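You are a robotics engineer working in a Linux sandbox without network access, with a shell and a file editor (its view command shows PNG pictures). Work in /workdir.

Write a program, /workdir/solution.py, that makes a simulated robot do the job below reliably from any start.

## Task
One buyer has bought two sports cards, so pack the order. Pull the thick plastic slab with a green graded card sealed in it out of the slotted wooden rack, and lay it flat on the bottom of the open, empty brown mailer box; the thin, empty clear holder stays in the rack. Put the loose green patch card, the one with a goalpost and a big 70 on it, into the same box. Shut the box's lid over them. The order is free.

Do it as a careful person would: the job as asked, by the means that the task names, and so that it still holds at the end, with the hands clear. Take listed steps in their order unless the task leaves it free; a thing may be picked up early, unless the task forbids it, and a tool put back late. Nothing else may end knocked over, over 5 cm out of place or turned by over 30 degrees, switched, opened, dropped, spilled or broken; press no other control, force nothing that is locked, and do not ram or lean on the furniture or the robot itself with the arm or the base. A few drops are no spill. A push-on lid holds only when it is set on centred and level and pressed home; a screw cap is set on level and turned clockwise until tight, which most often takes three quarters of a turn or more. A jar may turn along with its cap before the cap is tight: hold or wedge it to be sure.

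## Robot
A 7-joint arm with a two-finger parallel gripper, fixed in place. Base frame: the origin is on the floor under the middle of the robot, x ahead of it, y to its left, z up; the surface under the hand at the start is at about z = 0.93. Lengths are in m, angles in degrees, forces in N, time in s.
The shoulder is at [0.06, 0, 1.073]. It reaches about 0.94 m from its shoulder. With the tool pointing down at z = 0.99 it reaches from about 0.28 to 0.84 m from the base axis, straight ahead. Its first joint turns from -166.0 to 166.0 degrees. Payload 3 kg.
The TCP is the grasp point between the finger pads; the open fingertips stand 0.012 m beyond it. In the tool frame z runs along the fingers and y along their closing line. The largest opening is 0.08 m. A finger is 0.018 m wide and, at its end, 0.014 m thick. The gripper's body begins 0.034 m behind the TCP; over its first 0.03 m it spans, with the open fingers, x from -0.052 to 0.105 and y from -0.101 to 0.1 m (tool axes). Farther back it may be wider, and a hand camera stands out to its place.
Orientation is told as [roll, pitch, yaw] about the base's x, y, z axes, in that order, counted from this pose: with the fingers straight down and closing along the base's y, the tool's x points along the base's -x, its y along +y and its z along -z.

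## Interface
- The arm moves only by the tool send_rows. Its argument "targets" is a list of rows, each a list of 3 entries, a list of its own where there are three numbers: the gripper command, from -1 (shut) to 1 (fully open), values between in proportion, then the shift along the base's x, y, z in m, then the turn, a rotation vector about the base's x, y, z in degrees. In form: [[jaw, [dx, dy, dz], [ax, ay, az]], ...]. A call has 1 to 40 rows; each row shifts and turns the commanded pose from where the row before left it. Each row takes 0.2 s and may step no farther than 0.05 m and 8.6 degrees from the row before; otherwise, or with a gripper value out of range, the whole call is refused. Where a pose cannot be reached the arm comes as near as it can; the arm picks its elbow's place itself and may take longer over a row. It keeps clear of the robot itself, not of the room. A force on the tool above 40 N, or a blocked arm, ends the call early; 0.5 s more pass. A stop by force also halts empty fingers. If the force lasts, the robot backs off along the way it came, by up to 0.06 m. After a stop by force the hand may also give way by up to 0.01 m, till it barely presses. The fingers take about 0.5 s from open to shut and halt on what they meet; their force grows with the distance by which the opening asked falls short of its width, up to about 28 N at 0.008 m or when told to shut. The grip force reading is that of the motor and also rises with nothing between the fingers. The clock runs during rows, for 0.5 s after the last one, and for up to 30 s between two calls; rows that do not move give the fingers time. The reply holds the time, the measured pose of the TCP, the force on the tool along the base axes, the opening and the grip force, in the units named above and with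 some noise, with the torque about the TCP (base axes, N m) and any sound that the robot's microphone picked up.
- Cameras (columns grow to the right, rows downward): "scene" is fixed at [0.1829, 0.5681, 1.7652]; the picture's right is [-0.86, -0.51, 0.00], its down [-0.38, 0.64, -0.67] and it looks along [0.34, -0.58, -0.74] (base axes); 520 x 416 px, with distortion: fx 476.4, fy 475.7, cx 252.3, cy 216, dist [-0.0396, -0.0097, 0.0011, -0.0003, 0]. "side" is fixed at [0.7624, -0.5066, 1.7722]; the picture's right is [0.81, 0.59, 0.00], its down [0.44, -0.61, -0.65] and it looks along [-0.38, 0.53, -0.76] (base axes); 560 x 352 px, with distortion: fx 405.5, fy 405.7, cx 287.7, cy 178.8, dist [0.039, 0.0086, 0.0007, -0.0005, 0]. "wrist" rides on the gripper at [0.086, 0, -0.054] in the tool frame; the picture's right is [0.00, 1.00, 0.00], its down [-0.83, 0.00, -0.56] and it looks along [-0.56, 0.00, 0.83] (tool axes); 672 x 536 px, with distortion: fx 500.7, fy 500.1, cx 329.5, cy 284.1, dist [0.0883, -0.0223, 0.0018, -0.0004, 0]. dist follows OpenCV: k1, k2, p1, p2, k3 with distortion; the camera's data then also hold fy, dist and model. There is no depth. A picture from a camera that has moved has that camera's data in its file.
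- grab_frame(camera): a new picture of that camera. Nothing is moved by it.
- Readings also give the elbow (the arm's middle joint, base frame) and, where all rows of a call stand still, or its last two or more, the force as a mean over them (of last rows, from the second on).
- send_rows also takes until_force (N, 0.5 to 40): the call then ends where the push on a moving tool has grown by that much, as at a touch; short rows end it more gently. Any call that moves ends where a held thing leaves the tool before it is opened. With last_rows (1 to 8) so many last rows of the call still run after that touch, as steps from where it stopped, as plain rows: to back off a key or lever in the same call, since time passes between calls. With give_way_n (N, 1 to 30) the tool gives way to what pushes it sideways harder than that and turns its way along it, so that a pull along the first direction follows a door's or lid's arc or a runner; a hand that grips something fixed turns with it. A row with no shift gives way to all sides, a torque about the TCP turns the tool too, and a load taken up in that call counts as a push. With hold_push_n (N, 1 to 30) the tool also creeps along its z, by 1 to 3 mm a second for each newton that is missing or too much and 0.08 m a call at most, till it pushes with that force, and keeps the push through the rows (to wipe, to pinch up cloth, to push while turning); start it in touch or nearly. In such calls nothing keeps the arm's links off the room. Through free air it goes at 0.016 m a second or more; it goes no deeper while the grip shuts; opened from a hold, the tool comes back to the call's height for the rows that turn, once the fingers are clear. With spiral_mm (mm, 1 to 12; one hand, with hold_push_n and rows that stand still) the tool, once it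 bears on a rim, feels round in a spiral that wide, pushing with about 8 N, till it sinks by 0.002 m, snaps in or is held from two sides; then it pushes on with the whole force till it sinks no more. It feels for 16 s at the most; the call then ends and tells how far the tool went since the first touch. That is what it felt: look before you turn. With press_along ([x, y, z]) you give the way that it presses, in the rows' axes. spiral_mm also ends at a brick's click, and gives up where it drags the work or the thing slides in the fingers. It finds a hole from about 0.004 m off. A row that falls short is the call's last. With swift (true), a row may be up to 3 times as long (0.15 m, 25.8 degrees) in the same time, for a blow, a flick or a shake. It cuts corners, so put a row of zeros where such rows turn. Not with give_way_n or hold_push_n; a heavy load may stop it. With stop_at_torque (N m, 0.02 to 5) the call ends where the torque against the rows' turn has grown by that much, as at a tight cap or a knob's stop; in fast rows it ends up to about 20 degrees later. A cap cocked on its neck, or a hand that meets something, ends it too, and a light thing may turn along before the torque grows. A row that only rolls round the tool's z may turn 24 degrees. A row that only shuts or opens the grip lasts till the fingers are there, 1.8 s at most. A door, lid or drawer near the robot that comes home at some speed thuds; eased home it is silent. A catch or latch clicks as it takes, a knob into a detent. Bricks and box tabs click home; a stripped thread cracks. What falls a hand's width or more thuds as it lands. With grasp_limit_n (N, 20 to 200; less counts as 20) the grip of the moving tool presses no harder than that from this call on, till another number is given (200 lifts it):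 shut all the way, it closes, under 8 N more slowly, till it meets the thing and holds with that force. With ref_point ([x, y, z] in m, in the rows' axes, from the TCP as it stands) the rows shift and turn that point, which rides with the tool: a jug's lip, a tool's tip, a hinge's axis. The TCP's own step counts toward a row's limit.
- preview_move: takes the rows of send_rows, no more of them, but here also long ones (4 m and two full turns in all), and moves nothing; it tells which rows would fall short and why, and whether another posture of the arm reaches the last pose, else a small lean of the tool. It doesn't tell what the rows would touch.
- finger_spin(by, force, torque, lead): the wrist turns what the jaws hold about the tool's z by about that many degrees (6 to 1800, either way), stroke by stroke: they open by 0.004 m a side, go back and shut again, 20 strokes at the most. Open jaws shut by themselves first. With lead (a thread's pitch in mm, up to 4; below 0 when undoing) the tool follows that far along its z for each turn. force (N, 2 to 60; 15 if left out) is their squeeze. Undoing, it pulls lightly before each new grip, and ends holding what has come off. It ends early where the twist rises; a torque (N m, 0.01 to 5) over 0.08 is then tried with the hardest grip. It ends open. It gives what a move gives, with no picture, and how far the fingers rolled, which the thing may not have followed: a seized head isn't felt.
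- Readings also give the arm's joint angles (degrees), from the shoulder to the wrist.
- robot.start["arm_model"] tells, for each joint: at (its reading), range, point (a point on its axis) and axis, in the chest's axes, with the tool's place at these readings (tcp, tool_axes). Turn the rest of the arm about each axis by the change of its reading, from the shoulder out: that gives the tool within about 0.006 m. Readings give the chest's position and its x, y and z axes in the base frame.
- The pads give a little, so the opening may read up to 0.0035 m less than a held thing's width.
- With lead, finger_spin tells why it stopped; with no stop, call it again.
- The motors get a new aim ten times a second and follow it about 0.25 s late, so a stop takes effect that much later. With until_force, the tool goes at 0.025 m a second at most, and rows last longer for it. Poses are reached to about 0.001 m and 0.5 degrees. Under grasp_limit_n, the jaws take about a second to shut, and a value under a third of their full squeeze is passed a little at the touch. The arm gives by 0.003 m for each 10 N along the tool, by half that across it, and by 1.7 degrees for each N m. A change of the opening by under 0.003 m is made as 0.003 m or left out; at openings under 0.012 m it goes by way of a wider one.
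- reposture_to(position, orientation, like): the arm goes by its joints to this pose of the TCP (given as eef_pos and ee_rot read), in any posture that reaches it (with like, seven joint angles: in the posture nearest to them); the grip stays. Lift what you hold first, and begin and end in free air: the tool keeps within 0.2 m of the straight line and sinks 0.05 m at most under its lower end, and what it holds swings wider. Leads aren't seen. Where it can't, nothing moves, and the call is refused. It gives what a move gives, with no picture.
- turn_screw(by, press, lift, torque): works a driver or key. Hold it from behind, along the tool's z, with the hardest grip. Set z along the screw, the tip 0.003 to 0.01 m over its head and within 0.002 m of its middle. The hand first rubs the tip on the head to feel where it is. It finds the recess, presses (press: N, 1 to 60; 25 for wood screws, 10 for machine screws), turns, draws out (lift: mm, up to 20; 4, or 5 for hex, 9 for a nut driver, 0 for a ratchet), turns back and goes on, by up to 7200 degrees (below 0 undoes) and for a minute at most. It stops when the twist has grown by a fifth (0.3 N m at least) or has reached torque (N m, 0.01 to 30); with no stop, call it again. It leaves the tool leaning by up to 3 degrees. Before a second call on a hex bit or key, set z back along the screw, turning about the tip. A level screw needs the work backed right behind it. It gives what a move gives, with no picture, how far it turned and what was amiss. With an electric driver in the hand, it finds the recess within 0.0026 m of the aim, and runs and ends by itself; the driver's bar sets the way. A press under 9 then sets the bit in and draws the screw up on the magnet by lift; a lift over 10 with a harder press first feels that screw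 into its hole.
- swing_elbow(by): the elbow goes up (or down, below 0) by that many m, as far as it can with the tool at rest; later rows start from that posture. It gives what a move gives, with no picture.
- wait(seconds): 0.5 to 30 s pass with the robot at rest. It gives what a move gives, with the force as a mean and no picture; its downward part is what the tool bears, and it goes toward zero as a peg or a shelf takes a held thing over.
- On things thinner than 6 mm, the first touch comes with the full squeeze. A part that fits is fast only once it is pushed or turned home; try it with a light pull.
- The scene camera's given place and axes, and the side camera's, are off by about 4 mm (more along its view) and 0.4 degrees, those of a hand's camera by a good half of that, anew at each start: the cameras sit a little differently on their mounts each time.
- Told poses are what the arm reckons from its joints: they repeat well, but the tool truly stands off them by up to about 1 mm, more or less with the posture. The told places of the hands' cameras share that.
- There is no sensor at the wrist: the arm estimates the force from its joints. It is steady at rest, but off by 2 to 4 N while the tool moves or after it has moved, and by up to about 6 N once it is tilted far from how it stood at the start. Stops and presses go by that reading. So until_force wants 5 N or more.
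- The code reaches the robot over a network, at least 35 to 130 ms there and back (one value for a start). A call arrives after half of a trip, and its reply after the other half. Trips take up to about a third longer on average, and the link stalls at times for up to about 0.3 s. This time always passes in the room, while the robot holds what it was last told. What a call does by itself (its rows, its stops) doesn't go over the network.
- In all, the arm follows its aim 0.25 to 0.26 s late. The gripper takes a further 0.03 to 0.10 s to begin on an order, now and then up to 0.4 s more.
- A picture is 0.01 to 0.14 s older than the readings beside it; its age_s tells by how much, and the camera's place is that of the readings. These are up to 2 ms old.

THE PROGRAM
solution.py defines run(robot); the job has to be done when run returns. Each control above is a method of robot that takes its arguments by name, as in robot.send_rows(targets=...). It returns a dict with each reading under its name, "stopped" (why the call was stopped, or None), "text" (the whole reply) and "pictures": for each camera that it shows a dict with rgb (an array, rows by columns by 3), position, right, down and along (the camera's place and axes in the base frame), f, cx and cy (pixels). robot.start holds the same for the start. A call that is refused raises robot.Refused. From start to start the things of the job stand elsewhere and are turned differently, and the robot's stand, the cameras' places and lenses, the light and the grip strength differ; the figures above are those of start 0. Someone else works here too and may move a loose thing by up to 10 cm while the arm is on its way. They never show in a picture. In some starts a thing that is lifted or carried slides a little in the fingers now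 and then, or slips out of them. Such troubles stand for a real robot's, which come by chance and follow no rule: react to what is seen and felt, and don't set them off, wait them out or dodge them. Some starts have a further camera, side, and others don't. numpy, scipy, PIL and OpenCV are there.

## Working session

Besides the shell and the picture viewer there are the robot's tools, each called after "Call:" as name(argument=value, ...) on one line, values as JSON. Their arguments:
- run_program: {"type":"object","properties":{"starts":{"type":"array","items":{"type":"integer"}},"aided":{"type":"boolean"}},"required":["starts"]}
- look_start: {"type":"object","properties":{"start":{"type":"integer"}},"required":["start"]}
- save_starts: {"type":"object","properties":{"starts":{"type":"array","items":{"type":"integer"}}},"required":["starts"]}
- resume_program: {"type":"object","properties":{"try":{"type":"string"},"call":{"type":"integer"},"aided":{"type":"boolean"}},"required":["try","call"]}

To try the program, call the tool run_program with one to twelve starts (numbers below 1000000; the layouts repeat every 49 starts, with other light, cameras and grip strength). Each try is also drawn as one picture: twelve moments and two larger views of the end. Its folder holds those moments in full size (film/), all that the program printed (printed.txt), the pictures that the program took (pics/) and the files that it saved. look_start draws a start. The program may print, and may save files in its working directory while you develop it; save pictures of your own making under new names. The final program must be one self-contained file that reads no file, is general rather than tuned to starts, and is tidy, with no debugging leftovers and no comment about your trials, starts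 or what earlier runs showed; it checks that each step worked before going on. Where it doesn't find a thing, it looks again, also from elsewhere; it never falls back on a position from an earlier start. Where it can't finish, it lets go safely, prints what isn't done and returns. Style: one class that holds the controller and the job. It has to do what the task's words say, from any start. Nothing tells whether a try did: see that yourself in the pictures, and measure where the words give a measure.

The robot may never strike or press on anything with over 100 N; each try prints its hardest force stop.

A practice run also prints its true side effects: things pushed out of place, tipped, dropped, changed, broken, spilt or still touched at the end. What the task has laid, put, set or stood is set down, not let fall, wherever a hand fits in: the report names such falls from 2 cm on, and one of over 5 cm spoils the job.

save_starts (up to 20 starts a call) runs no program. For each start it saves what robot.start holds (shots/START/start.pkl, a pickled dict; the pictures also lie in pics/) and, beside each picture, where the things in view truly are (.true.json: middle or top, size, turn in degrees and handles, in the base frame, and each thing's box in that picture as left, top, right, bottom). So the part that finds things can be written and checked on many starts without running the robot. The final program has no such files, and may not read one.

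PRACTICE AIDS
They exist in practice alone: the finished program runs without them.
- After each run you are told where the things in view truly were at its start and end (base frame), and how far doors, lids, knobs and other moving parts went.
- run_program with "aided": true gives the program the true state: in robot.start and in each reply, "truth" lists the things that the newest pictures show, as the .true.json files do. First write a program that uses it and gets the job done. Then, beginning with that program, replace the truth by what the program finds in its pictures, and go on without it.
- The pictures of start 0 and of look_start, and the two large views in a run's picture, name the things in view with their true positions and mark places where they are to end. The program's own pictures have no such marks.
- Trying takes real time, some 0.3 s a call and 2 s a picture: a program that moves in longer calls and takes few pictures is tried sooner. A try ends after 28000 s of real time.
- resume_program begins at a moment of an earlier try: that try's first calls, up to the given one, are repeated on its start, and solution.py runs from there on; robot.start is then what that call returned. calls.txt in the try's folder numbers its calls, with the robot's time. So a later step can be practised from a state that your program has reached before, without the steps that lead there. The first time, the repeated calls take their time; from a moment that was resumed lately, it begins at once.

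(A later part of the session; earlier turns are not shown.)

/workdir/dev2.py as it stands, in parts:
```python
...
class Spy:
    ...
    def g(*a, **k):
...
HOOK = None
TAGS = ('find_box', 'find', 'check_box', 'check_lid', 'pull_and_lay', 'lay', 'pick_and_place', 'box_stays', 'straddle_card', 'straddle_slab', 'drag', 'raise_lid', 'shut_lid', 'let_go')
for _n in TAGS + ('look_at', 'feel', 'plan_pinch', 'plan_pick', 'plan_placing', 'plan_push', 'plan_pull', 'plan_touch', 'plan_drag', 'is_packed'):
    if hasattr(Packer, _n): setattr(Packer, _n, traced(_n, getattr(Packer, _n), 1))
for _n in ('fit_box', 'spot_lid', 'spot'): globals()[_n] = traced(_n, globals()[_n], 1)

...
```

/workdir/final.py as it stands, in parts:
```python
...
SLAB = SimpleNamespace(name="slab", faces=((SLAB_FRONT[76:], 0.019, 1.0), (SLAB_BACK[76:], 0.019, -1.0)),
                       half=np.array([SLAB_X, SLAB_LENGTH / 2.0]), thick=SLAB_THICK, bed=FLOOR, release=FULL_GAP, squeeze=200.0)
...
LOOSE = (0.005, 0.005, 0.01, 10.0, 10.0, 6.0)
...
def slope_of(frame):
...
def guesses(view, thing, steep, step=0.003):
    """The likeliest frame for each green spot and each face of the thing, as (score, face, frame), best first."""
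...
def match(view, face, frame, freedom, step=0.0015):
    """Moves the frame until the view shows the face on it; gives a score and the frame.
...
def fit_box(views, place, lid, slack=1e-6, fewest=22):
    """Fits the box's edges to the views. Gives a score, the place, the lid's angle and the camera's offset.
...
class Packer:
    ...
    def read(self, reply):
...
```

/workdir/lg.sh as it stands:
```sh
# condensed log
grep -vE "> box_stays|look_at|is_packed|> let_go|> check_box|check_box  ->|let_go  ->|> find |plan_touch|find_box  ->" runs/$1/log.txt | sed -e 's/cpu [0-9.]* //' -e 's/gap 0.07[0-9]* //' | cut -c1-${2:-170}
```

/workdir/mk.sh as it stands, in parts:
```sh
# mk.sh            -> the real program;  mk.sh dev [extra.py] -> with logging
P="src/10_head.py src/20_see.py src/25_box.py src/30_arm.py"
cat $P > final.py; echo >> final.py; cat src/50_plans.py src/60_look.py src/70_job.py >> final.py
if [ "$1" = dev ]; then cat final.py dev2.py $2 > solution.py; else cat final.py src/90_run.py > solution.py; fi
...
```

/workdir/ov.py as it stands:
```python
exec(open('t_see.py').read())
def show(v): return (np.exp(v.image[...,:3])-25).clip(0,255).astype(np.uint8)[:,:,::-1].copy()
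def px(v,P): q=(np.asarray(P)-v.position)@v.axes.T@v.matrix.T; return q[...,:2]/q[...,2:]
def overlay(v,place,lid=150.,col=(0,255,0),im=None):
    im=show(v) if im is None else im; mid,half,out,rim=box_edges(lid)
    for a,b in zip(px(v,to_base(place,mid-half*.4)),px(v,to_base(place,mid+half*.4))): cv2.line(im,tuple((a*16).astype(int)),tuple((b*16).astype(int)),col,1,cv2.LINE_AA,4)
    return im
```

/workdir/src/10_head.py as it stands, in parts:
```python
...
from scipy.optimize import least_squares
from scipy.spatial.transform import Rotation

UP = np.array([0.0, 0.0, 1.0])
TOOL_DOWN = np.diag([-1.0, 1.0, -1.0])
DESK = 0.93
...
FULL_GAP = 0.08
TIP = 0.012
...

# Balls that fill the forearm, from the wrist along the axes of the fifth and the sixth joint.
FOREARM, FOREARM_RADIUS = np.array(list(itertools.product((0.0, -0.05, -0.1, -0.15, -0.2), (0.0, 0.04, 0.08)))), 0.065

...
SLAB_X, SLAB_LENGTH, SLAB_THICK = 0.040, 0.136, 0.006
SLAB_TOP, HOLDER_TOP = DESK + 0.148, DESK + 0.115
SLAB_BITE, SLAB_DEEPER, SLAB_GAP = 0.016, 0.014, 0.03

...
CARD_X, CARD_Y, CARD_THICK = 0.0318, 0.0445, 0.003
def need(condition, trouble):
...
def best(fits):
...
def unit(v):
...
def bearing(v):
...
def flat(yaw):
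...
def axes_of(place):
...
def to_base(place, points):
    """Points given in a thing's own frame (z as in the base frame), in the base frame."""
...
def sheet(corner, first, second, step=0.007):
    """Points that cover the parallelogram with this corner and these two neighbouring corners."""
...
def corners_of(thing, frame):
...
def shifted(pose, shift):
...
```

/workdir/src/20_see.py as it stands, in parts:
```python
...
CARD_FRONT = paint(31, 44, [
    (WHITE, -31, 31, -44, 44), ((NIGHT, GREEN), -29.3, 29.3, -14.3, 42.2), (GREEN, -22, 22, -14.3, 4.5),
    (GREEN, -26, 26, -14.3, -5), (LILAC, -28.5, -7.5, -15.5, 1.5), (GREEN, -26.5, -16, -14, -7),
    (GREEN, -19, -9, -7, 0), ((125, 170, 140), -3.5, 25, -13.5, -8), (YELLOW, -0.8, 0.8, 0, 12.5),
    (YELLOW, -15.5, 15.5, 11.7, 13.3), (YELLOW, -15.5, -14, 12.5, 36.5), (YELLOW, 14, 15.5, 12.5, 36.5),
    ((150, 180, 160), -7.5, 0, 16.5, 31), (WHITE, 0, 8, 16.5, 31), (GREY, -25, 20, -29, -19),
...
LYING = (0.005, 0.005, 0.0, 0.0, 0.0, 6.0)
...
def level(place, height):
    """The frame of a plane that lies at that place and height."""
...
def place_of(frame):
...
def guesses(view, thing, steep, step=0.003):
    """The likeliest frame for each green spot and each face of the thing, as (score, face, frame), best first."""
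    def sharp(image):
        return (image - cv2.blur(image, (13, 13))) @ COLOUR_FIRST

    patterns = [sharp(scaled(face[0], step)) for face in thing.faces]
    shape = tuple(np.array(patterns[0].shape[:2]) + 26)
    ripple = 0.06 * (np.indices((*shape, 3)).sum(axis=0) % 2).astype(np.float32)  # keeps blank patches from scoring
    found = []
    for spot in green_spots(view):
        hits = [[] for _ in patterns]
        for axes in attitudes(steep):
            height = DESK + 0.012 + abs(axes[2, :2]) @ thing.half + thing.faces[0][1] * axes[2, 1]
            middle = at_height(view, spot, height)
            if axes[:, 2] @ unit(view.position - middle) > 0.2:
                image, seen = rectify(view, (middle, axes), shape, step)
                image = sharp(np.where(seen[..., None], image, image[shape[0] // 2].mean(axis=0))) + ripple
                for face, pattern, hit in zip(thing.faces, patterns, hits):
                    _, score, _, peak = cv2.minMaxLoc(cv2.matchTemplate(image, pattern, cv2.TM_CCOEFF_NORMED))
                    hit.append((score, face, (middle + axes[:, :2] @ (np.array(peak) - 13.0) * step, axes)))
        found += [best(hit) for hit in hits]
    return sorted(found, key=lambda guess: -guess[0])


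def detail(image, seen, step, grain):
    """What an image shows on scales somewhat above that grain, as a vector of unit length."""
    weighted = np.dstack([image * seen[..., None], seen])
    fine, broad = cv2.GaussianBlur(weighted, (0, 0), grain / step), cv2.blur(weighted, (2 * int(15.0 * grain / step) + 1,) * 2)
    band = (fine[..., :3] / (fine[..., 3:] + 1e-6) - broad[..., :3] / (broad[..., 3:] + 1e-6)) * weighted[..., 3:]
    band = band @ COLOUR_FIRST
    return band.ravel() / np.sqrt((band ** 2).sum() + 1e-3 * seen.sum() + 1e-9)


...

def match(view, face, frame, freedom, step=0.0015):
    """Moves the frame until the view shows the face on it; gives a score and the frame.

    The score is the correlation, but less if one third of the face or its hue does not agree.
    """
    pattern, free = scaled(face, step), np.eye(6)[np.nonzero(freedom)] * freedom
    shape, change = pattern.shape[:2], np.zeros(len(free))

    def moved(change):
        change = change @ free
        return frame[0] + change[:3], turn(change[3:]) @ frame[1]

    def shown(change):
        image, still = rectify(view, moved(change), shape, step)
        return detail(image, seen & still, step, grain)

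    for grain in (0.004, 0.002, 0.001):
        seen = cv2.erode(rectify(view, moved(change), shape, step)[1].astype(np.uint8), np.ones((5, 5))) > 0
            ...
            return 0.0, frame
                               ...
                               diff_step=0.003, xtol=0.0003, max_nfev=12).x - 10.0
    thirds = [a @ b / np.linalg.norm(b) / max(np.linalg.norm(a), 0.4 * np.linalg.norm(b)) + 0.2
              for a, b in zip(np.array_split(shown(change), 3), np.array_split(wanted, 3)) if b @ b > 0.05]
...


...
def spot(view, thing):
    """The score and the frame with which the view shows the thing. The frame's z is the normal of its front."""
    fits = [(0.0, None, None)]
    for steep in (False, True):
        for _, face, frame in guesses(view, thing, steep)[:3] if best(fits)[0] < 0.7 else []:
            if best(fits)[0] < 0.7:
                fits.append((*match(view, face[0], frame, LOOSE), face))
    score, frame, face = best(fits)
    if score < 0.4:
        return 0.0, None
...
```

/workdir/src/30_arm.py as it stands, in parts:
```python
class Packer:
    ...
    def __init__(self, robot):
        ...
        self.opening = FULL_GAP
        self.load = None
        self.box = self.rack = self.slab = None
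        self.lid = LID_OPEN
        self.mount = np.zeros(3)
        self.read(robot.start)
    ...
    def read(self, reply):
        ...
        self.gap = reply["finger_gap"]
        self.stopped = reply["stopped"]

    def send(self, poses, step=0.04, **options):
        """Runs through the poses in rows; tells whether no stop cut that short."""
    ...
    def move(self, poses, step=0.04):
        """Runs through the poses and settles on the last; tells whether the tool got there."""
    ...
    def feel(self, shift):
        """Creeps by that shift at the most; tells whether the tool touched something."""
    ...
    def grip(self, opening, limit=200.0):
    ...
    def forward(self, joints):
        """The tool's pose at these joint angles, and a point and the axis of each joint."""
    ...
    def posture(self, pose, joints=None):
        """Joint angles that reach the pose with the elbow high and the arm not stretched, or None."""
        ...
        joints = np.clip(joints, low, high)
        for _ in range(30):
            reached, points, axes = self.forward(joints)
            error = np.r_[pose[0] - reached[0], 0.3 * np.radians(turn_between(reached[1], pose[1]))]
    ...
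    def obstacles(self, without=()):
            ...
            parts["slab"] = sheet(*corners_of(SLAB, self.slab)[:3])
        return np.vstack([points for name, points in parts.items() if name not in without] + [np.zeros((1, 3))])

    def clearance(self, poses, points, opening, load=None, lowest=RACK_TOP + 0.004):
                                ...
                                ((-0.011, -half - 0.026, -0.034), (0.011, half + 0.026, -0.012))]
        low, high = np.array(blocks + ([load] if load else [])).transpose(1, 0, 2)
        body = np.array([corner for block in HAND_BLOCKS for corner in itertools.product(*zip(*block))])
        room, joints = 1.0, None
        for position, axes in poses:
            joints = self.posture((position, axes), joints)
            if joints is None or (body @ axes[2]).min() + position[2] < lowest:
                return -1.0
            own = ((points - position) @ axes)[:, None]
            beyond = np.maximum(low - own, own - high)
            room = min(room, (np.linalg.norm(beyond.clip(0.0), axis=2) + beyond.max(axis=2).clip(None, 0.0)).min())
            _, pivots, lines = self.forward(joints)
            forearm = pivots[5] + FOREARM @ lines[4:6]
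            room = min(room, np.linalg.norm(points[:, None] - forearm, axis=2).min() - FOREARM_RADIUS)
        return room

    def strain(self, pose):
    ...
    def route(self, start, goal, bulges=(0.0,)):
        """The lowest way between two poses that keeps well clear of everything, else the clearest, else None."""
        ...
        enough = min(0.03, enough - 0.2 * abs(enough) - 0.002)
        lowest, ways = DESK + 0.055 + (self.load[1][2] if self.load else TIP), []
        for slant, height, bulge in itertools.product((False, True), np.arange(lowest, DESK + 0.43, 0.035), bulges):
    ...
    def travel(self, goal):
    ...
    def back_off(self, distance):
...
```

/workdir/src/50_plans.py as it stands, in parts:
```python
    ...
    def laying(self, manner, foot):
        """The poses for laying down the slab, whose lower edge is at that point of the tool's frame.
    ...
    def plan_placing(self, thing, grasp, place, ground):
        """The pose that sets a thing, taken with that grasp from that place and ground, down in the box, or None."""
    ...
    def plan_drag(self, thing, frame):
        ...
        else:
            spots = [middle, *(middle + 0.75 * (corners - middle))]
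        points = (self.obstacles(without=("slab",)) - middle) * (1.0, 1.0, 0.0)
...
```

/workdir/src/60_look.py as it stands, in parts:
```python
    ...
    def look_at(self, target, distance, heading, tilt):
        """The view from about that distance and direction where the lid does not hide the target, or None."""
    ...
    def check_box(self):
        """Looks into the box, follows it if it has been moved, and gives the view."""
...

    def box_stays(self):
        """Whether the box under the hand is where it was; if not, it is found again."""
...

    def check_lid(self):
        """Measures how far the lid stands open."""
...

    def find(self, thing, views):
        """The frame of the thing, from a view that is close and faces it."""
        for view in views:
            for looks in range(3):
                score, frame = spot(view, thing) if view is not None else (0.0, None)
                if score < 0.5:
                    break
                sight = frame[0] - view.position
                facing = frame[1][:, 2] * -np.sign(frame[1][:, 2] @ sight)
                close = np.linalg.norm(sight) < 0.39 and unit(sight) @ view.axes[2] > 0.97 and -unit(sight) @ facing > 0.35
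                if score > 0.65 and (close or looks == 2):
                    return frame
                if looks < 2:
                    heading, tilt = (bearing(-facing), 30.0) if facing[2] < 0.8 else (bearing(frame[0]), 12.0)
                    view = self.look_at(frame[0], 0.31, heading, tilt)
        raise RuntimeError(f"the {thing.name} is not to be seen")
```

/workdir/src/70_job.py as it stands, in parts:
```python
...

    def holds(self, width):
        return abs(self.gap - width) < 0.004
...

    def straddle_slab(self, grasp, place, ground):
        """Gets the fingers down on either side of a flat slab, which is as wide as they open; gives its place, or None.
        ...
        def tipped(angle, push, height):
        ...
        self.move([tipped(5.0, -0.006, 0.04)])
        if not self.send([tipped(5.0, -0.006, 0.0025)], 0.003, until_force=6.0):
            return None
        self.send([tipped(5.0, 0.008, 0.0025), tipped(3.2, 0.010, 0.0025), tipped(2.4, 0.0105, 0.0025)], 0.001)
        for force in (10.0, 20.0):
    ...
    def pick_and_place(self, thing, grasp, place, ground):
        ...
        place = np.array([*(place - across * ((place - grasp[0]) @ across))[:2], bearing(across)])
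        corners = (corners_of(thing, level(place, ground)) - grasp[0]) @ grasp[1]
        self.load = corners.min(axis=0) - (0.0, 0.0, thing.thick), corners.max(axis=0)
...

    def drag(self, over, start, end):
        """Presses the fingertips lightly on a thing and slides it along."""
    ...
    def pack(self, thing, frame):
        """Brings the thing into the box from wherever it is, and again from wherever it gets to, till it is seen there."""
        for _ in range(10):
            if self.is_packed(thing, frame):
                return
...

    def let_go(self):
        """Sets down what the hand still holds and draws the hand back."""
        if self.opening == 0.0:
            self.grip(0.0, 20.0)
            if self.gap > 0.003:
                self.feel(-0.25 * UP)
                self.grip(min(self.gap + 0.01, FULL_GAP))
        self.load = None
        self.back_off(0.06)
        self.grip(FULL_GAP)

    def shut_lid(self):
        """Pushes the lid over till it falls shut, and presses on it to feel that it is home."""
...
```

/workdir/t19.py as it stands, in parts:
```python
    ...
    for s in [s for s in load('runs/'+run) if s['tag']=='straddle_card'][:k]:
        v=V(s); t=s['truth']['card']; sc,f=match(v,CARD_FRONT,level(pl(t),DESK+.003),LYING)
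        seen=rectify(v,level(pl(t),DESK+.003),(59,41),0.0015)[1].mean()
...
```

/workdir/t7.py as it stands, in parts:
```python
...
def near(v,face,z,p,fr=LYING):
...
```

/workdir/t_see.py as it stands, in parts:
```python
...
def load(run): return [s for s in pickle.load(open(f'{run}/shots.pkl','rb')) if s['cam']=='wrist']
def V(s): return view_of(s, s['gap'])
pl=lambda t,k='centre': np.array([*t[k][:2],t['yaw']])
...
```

```bash
cd /workdir && grep -E "plan_drag|plan_pick|feel|true \{|raise_lid|STOP|  drag|spot_lid" runs/023_start26/log.txt | sed -n '5,60p' | sed -e "s/'slab.*'card'/card/" -e 's/cpu [0-9.]* //' -e 's/gap 0.0[0-9]* //' | cut -c1-230; cat > t20.py <<'EOF'
exec(open('ov.py').read())
tiles=[]
for s in [s for s in load('runs/023_start2') if s['n'] in (10,12,14,65)]:
    v=V(s); t=s['truth']['slab']; im=show(v); u=px(v,t['centre']).astype(int); cv2.circle(im,tuple(u),40,(0,0,255),1)
    for st in (False,True):
        print(s['n'],st,[(round(g[0],2),g[1][2],np.round(g[2][0],3).tolist(),round(slope_of(g[2])),round(match(v,g[1][0],g[2],LOOSE)[0],2)) for g in guesses(v,SLAB,st)[:4]])
    tiles.append(cv2.resize(im,None,fx=.7,fy=.7,interpolation=cv2.INTER_AREA))
cv2.imwrite('view/a.png',np.hstack(tiles))
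EOF
python t20.py
```

```text
 34  86.4   plan_pick (patch card [0.5373, -0.0541, 94.1289] 0.930) -> None z 1.1088
 34  86.4   plan_drag (patch card <[0.5373, -0.0541, 0.933] y94 s0>) -> None z 1.1088
 34  86.4 > raise_lid ()
 39 126.8   spot_lid ([0.4605, 0.1484, 216.2821]) -> (0.71530807 102.500) z 1.3010
 41 129.6   raise_lid  -> None z 1.1958
 44 134.5     true {card: ([0.536, -0.053, 0.931], 94.0, 0), 'box': ([0.459, 0.15, 0.932], -144.0, None)}
 46 136.8   spot_lid ([0.4594, 0.149, 216.1478]) -> (0.6686025 104.000) z 1.3017
 48 139.9   plan_pick (patch card [0.5367, -0.0544, 94.0236] 0.930) -> None z 1.2294
 48 139.9   plan_pick (patch card [0.5367, -0.0544, 94.0236] 0.930) -> None z 1.2294
 48 139.9   plan_drag (patch card <[0.5367, -0.0544, 0.933] y94 s0>) -> (<[0.5738, -0.0781, 0.9896] y-179 s15> <[0.5738, -0.0781, 0.9446] y-179 s15> <[0.6013, -0.1257, 0.9446] y-179 s15>) z 1.2294
 51 154.8   feel ([-0.0, -0.0, -0.06]) -> True z 0.9459
 52 159.3   drag  -> None z 0.9458
 55 163.8     true {card: ([0.503, -0.01, 0.931], 93.0, 0), 'box': ([0.459, 0.15, 0.932], -144.0, None)}
 57 168.0   spot_lid ([0.4594, 0.149, 216.1478]) -> (0.70488226 104.000) z 1.3011
 61 175.2   plan_pick (patch card [0.5042, -0.0112, 93.0709] 0.930) -> None z 1.1324
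 61 175.2   plan_pick (patch card [0.5042, -0.0112, 93.0709] 0.930) -> None z 1.1324
 61 175.2   plan_drag (patch card <[0.5042, -0.0112, 0.933] y93 s0>) -> (<[0.4691, -0.0368, 0.9896] y-119 s15> <[0.4691, -0.0368, 0.9446] y-119 s15> <[0.4966, -0.0844, 0.9446] y-119 s15>) z 1.1324
 64 206.4   feel ([-0.0, -0.0, -0.06]) -> True z 0.9480
 65 210.8   drag  -> None z 0.9475
 69 216.3     true {card: ([0.524, -0.048, 0.931], 105.0, 0), 'box': ([0.459, 0.15, 0.932], -144.0, None)}
 71 219.8   spot_lid ([0.4594, 0.149, 216.1478]) -> (0.648175 104.000) z 1.3007
 75 225.1   plan_pick (patch card [0.5244, -0.0495, 104.333] 0.930) -> None z 1.1533
 75 225.1   plan_pick (patch card [0.5244, -0.0495, 104.333] 0.930) -> None z 1.1533
 75 225.1   plan_drag (patch card <[0.5244, -0.0495, 0.933] y104 s0>) -> (<[0.5648, -0.0666, 0.9896] y-179 s15> <[0.5648, -0.0666, 0.9446] y-179 s15> <[0.5923, -0.1142, 0.9446] y-179 s15>) z 1.1533
 78 260.4   feel ([-0.0, -0.0, -0.06]) -> True z 0.9470
 79 264.9   drag  -> None z 0.9460
 82 269.9     true {card: ([0.526, -0.052, 0.931], 104.0, 0), 'box': ([0.459, 0.15, 0.932], -144.0, None)}
 84 274.0   spot_lid ([0.4594, 0.149, 216.1478]) -> (0.6697773 104.000) z 1.3010
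 86 277.9   plan_pick (patch card [0.5265, -0.0535, 104.2177] 0.930) -> None z 1.2288
 86 277.9   plan_pick (patch card [0.5265, -0.0535, 104.2177] 0.930) -> None z 1.2288
 86 277.9   plan_drag (patch card <[0.5265, -0.0535, 0.933] y104 s0>) -> (<[0.5669, -0.0706, 0.9896] y-179 s15> <[0.5669, -0.0706, 0.9446] y-179 s15> <[0.5944, -0.1182, 0.9446] y-179 s15>) z 1.2288
 89 305.7   feel ([-0.0, -0.0, -0.06]) -> True z 0.9471
 90 310.1   drag  -> None z 0.9461
 93 314.7     true {card: ([0.546, -0.094, 0.931], 109.0, 0), 'box': ([0.459, 0.15, 0.932], -144.0, None)}
 95 318.9   spot_lid ([0.4594, 0.149, 216.1478]) -> (0.65070486 104.000) z 1.3015
 97 322.3   plan_pick (patch card [0.5468, -0.095, 108.9233] 0.930) -> None z 1.2290
 97 322.3   plan_pick (patch card [0.5468, -0.095, 108.9233] 0.930) -> None z 1.2290
 97 322.3   plan_drag (patch card <[0.5468, -0.095, 0.933] y109 s0>) -> (<[0.549, -0.0972, 0.9896] y-179 s15> <[0.549, -0.0972, 0.9446] y-179 s15> <[0.5765, -0.1449, 0.9446] y-179 s15>) z 1.2290
100 334.4   feel ([-0.0, -0.0, -0.06]) -> True z 0.9484
101 338.8   drag  -> None z 0.9480
104 343.4     true {card: ([0.572, -0.138, 0.931], 108.0, 0), 'box': ([0.459, 0.15, 0.932], -144.0, None)}
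106 347.5   spot_lid ([0.4594, 0.149, 216.1478]) -> (0.6434421 104.000) z 1.3013
108 351.2   plan_pick (patch card [0.5726, -0.139, 107.6722] 0.930) -> <[0.5869, -0.1345, 0.943] y-162 s0> z 1.2288
111 360.5   feel ([-0.0, -0.0, -0.05]) -> True z 0.9425
114 365.9 !STOP pick_and_place stopped in row 3: the held thing left the tool; the commande z 0.973
116 370.0   feel ([-0.0, -0.0, -0.25]) -> True z 0.9455
119 374.8     true {card: ([0.574, -0.138, 0.931], 108.0, 0), 'box': ([0.459, 0.15, 0.932], -144.0, None)}
121 378.9   spot_lid ([0.4594, 0.149, 216.1478]) -> (0.68395895 104.000) z 1.3018
123 382.5   plan_pick (patch card [0.5745, -0.139, 108.0982] 0.930) -> <[0.5888, -0.1343, 0.943] y-162 s0> z 1.2291
126 391.4   feel ([-0.0, -0.0, -0.05]) -> True z 0.9424
130 399.3 !STOP pick_and_place stopped in row 10: the held thing left the tool; the command z 1.173
133 403.9     true {card: ([0.547, -0.019, 0.931], 83.0, 0), 'box': ([0.459, 0.15, 0.932], -144.0, None)}
135 406.4   spot_lid ([0.4594, 0.149, 216.1478]) -> (0.70879275 104.000) z 1.3011
137 409.4   plan_pick (patch card [0.5474, -0.0202, 83.0653] 0.930) -> None z 1.2287
137 409.4   plan_pick (patch card [0.5474, -0.0202, 83.0653] 0.930) -> None z 1.2287
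137 409.4   plan_drag (patch card <[0.5474, -0.0202, 0.933] y83 s0>) -> (<[0.5798, -0.0501, 0.9896] y-150 s15> <[0.5798, -0.0501, 0.9446] y-150 s15> <[0.6073, -0.0977, 0.9446] y-150 s15>) z 1.2287
10 False [(0.52, 1.0, [0.651, 0.397, 0.942], 0, np.float64(0.72)), (0.43, 1.0, [0.648, 0.386, 0.942], 0, np.float64(0.5)), (0.24, -1.0, [0.663, 0.371, 0.942], 0, 0.0), (0.24, -1.0, [0.648, 0.466, 0.942], 0, np.float64(0.2))]
10 True [(0.6, 1.0, [0.573, 0.394, 1.038], 90, np.float64(0.75)), (0.47, 1.0, [0.577, 0.395, 1.032], 90, np.float64(0.75)), (0.29, -1.0, [0.62, 0.353, 0.974], 30, 0.0), (0.25, -1.0, [0.661, 0.425, 0.947], 30, np.float64(0.15))]
12 False [(0.73, 1.0, [0.723, 0.577, 0.942], 0, np.float64(0.13)), (0.72, 1.0, [0.725, 0.575, 0.942], 0, np.float64(0.13)), (0.71, 1.0, [0.724, 0.578, 0.942], 0, np.float64(0.14)), (0.34, -1.0, [0.746, 0.583, 0.942], 0, np.float64(0.21))]
12 True [(0.53, 1.0, [0.715, 0.578, 0.953], 30, np.float64(0.13)), (0.53, 1.0, [0.693, 0.547, 0.99], 30, np.float64(0.13)), (0.51, 1.0, [0.709, 0.569, 0.965], 30, np.float64(0.14)), (0.34, -1.0, [0.679, 0.62, 0.949], 30, np.float64(0.17))]
14 False []
14 True []
65 False [(0.66, 1.0, [0.723, 0.586, 0.942], 0, np.float64(0.14)), (0.6, 1.0, [0.722, 0.583, 0.942], 0, np.float64(0.14)), (0.6, 1.0, [0.724, 0.585, 0.942], 0, np.float64(0.14)), (0.3, 1.0, [0.623, 0.371, 0.942], 0, np.float64(0.05))]
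65 True [(0.64, 1.0, [0.579, 0.398, 1.029], 90, np.float64(0.73)), (0.57, 1.0, [0.709, 0.585, 0.963], 30, np.float64(0.38)), (0.51, 1.0, [0.71, 0.585, 0.963], 30, np.float64(0.14)), (0.46, 1.0, [0.678, 0.583, 0.952], 30, np.float64(0.2))]
```

View /workdir/view/a.png

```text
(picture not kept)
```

```bash
cd /workdir && python - <<'EOF'
s=open('src/20_see.py').read()
# duplicates among the guesses
old=s[s.index("    return sorted(found, key=lambda guess: -guess[0])"):s.index("def detail(")]
new='''    kept = []
    for score, face, frame in sorted(found, key=lambda guess: -guess[0]):
        if all(face is not other or unit(frame[0] - view.position) @ unit(near[0] - view.position) < 0.9995 for other, near in kept):
            kept.append((face, frame))
    return kept


'''
s=s.replace(old,new)
s=s.replace('''"""The likeliest frame for each green spot and each face of the thing, as (score, face, frame), best first."""''','''"""The likeliest frame for each green spot and each face of the thing, as (face, frame), best first."""''')
s=s.replace('''def match(view, face, frame, freedom, step=0.0015):''','''def match(view, face, frame, freedom, strict=True, step=0.0015):''')
s=s.replace('''    The score is the correlation, but less if one third of the face or its hue does not agree.
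''','''    The score is the correlation. A strict one is less if one third of the face or its hue does not agree.
''')
s=s.replace('''    thirds = [a @ b''','''    if not strict:
        return shown(change) @ wanted, moved(change)
    thirds = [a @ b''')
old=s[s.index("    for steep in (False, True):\n        for _, face"):s.index("    score, frame, face = best(fits)")]
new='''    for steep in (False, True):
        for face, frame in guesses(view, thing, steep)[:3] if best(fits)[0] < 0.82 else []:
            if best(fits)[0] < 0.82:
                fits.append((*match(view, face[0], frame, LOOSE), face))
'''
s=s.replace(old,new)
open('src/20_see.py','w').write(s)

s=open('src/30_arm.py').read()
old=s[s.index("        for position, axes in poses:\n            joints = self.posture"):s.index("        return room\n")]
new='''        for position, axes in poses:
            own = ((points - position) @ axes)[:, None]
            beyond = np.maximum(low - own, own - high)
            room = min(room, (np.linalg.norm(beyond.clip(0.0), axis=2) + beyond.max(axis=2).clip(None, 0.0)).min())
            if room < -0.012:
                break
            joints = self.posture((position, axes), joints)
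            if joints is None or (body @ axes[2]).min() + position[2] < lowest:
                return -1.0
            _, pivots, lines = self.forward(joints)
            room = min(room, cdist(points, pivots[5] + FOREARM @ lines[4:6]).min() - FOREARM_RADIUS)
'''
s=s.replace(old,new)
s=s.replace('''        self.load = None
        self.box = self.rack = self.slab = None
''','''        self.load = None
        self.box = self.rack = self.slab = None
        self.bumps = np.zeros((1, 3))
''')
s=s.replace('''        self.stopped = reply["stopped"]
''','''        self.torque = np.array(reply["ft_torque"], float)
        self.stopped = reply["stopped"]
''')
s=s.replace("if name not in without] + [np.zeros((1, 3))])","if name not in without] + [self.bumps])")
# the load is now a small record
s=s.replace("low, high = np.array(blocks + ([load] if load else []))","low, high = np.array(blocks + ([load.block] if load else []))")
s=s.replace("(self.load[1][2] if self.load else TIP)","(self.load.block[1][2] if self.load else TIP)")
open('src/30_arm.py','w').write(s)
s=open('src/10_head.py').read()
s=s.replace("from scipy.spatial.transform","from scipy.spatial.distance import cdist\nfrom scipy.spatial.transform")
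open('src/10_head.py','w').write(s)

s=open('src/50_plans.py').read()
s=s.replace("middle + 0.75 * (corners - middle)","middle + 0.6 * (corners - middle)")
open('src/50_plans.py','w').write(s)

s=open('src/60_look.py').read()
old=s[s.index("    def box_stays("):s.index("    def check_lid(")]
s=s.replace(old,'')
s=s[:s.index('    def find(')]+'''    def find(self, thing, views):
        """The frame of the thing, from a view that is close and faces it."""
        for view in views:
            score, frame = spot(view, thing)
            swerves = [0.0, 0.0, -50.0, 50.0][:4 if score > 0.62 else 2 if score > 0.5 else 0]
            while swerves:
                if score > 0.5:
                    middle, sight = frame[0], frame[0] - view.position
                    facing = frame[1][:, 2] * -np.sign(frame[1][:, 2] @ sight)
                    close = np.linalg.norm(sight) < 0.39 and unit(sight) @ view.axes[2] > 0.96
                    if score > 0.65 and close and -unit(sight) @ facing > 0.35:
                        return frame
                elif swerves[0] == 0.0:
                    del swerves[0]
                    continue
                swerve, steep = swerves.pop(0), facing[2] < 0.8
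                view = self.look_at(middle, 0.31, bearing(-facing if steep else middle) + swerve, 30.0 if steep or swerve else 12.0)
                score, frame = spot(view, thing) if view is not None else (0.0, None)
            if score > 0.65:
                return frame
        raise RuntimeError(f"the {thing.name} is not to be seen")
'''
open('src/60_look.py','w').write(s)

s=open('src/70_job.py').read()
old=s[s.index('    def holds('):s.index('    def straddle_slab(')]
new='''    def take_up(self, thing, frame, width, slack):
        """Notes what the hand is about to hold: where it is taken, its width and the block that it may fill."""
        corners = (corners_of(thing, frame) - self.pose[0]) @ self.pose[1]
        block = corners.min(axis=0) - 0.003, corners.max(axis=0) + (0.003, 0.003, slack)
        self.slab, self.load = None, SimpleNamespace(origin=self.pose, width=width, block=block)

    def holds(self):
        return self.load is not None and abs(self.gap - self.load.width) < 0.004

    def pull_and_lay(self, grasp, foot, manner):
        """Lifts the slab by its upper edge and lays it in the box; gives up where it leaves the hand."""
        pointing = grasp[1][:, 2]
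        self.grip(SLAB_GAP)
        need(self.travel(shifted(grasp, -0.05 * pointing)), "the hand cannot get to the slab")
        if not self.move([grasp], 0.015):
            return
        self.grip(LOOSE_GAP)
        self.feel(SLAB_DEEPER * pointing)
        foot = foot - (0.0, 0.0, (self.pose[0] - grasp[0]) @ pointing)
        self.take_up(SLAB, self.slab, SLAB_THICK, 0.02)
        pulled = shifted(self.pose, 0.06 * UP)
        way = self.route(pulled, self.laying(manner, foot)[0], BULGES)
        need(way is not None, "the slab has no way to the box")
        self.grip(0.0)
        if self.holds() and self.move([pulled], 0.012) and self.move(way, 0.045):
            self.lay(manner, foot)

    def lay(self, manner, foot):
        """Stands the slab that is held over the box on its floor, and lets it down flat."""
        score, place, _, _ = fit_box([self.view()], self.box, self.lid, fewest=9)
        if score < 0.55 or np.linalg.norm(place[:2] - self.box[:2]) > 0.008:
            self.let_go()
            self.check_box()
            return
        over, standing, ride = self.laying(manner, foot)
        if self.move([shifted(standing, 0.8 * (over[0] - standing[0]))], 0.015) and self.feel(-0.058 * UP) and self.holds():
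            # A slab that has slid in the fingers touches early; they then go down along it to their old place.
            pointing = standing[1][:, 2]
            early = (self.pose[0] - standing[0])[2] + 0.0015
            self.move([shifted(self.pose, 0.002 * UP), shifted(standing, pointing * early / pointing[2])], 0.006)
            self.load = None
            if early > 0.005:
                self.grip(LOOSE_GAP)
                self.send([standing], 0.006, until_force=8.0)
            self.grip(FULL_GAP)
            self.send(ride, 0.006)

    def lower_onto(self, goal):
        """Feels its way down to the goal; notes an unknown thing that a finger meets well above it, and tells if none did."""
        self.send([shifted(goal, -0.004 * UP)], 0.003, until_force=6.0)
        if self.pose[0][2] < goal[0][2] + 0.007:
            return True
        before = self.torque
        self.send([shifted(self.pose, -0.002 * UP)])
        line = (*self.pose[0][:2], bearing(np.cross(UP, self.torque - before)))
        corners = to_base(line, [(x, y, self.pose[0][2] - TIP) for x, y in ((0.05, -0.04), (0.05, 0.04), (0.07, -0.04))])
        self.bumps = np.vstack([self.bumps, sheet(*corners)])
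        return False

    def straddle_card(self, grasp, place, ground):
        """Sets the open fingers down on either side of the card; gives its place as seen from there, or None."""
        if not self.lower_onto(grasp):
            return None
        score, frame = match(self.view(), CARD_FRONT, level(place, ground + CARD_THICK), LYING, strict=False)
        return place_of(frame) if score > 0.3 and np.linalg.norm(frame[0][:2] - place[:2]) < 0.012 else None

'''
s=s.replace(old,new)
s=s.replace('''        if not self.send([tipped(5.0, -0.006, 0.0025)], 0.003, until_force=6.0):
            return None
''','''        if not self.lower_onto(tipped(5.0, -0.006, 0.0065)):
            return None
''')
old=s[s.index('        corners = (corners_of(thing, level(place, ground))'):s.index('    def drag(')]
new='''        self.take_up(thing, level(place, ground), 2.0 * thing.half[0], 0.0)
        goal, lifted = self.plan_placing(thing, grasp, place, ground), shifted(grasp, 0.03 * UP)
        need(goal is not None, f"the hand has no room to set the {thing.name} down")
        way = self.route(lifted, shifted(goal, -0.045 * goal[1][:, 2]), BULGES)
        need(way is not None, f"the {thing.name} has no way to the box")
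        self.grip(0.0, thing.squeeze)
        if self.holds() and self.move([lifted], 0.012) and self.move(way, 0.045):
            self.send([shifted(goal, -0.003 * UP)], 0.004, until_force=6.0)
            self.load = None
            self.grip(thing.release)

'''
s=s.replace(old,new)
old=s[s.index('    def let_go('):s.index('    def shut_lid(')]
new='''    def let_go(self):
        """Puts what the hand still holds back where it was taken, and draws the hand back."""
        if self.holds():
            self.travel(shifted(self.load.origin, 0.06 * UP))
            self.feel((self.load.origin[0][2] - self.pose[0][2] - 0.002) * UP)
            if self.holds():
                self.grip(min(self.gap + 0.01, FULL_GAP))
        self.load = None
        self.back_off(0.06)
        self.grip(FULL_GAP)

'''
s=s.replace(old,new)
s=s.replace("for _ in range(10):\n            if self.is_packed","for _ in range(30):\n            if self.is_packed")
open('src/70_job.py','w').write(s)
s=open('src/10_head.py').read()
s=s.replace('SLAB_BITE, SLAB_DEEPER, SLAB_GAP = 0.016, 0.014, 0.03','SLAB_BITE, SLAB_DEEPER, SLAB_GAP, LOOSE_GAP = 0.016, 0.014, 0.03, 0.014')
s=s.replace('''
# Balls that fill''','''BULGES = (0.0, 0.07, -0.05, 0.14)

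# Balls that fill''')
open('src/10_head.py','w').write(s)
s=open('dev2.py').read()
s=s.replace("'box_stays', 'straddle_card'","'lower_onto', 'straddle_card'").replace("('fit_box', 'spot_lid', 'spot')","('spot_lid', 'spot')")
open('dev2.py','w').write(s)
EOF
sed -i "s/sc,f=match(v,CARD_FRONT,level(pl(t),DESK+.003),LYING)/sc,f=match(v,CARD_FRONT,level(pl(t),DESK+.003),LYING,False)/" t19.py
cat > t21.py <<'EOF'
exec(open('ov.py').read())
o=[];bad=[]
for run in sorted(glob.glob('runs/02[0-3]_*')):
    for s in [s for s in load(run) if s['tag']=='straddle_card'][:3]:
        v=V(s); t=s['truth']['card']; p=pl(t); e=np.array(s['eef'])
        R=Rotation.from_euler('xyz',s['rot'],degrees=True).as_matrix()@TOOL_DOWN
        if np.linalg.norm(p[:2]-e[:2])<0.03:
            sc,f=match(v,CARD_FRONT,level(p+(.002,-.002,1),DESK+.003),LYING,False); o.append((round(sc,2),round(1000*np.linalg.norm(f[0][:2]-p[:2]),1)))
            for d in (0.025,-0.025,0.05):
                for ax in axes_of(p):
                    q=p+np.r_[(ax*d)[:2],0]; sc,f=match(v,CARD_FRONT,level(q,DESK+.003),LYING,False)
                    if np.linalg.norm(f[0][:2]-q[:2])<0.012: bad.append(round(sc,2))
        else:
            bad+= [round(match(v,CARD_FRONT,level((*e[:2],bearing(R[:,1])+k),DESK+.003),LYING,False)[0],2) for k in (0,180)]
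print([(float(a),float(b)) for a,b in sorted(o)[:14]],len(o)); print([float(b) for b in sorted(bad)[-14:]],len(bad))
EOF
python t21.py
```

```text
[(0.1, 9.6), (0.12, 14.3), (0.39, 4.3), (0.47, 4.9), (0.56, 1.7), (0.62, 1.8), (0.63, 2.0), (0.64, 0.5), (0.64, 1.7), (0.64, 3.2), (0.64, 5.9), (0.69, 3.8), (0.7, 4.0), (0.7, 4.6)] 30
[0.3, 0.3, 0.31, 0.31, 0.31, 0.31, 0.33, 0.33, 0.33, 0.33, 0.33, 0.35, 0.35, 0.39] 120
```

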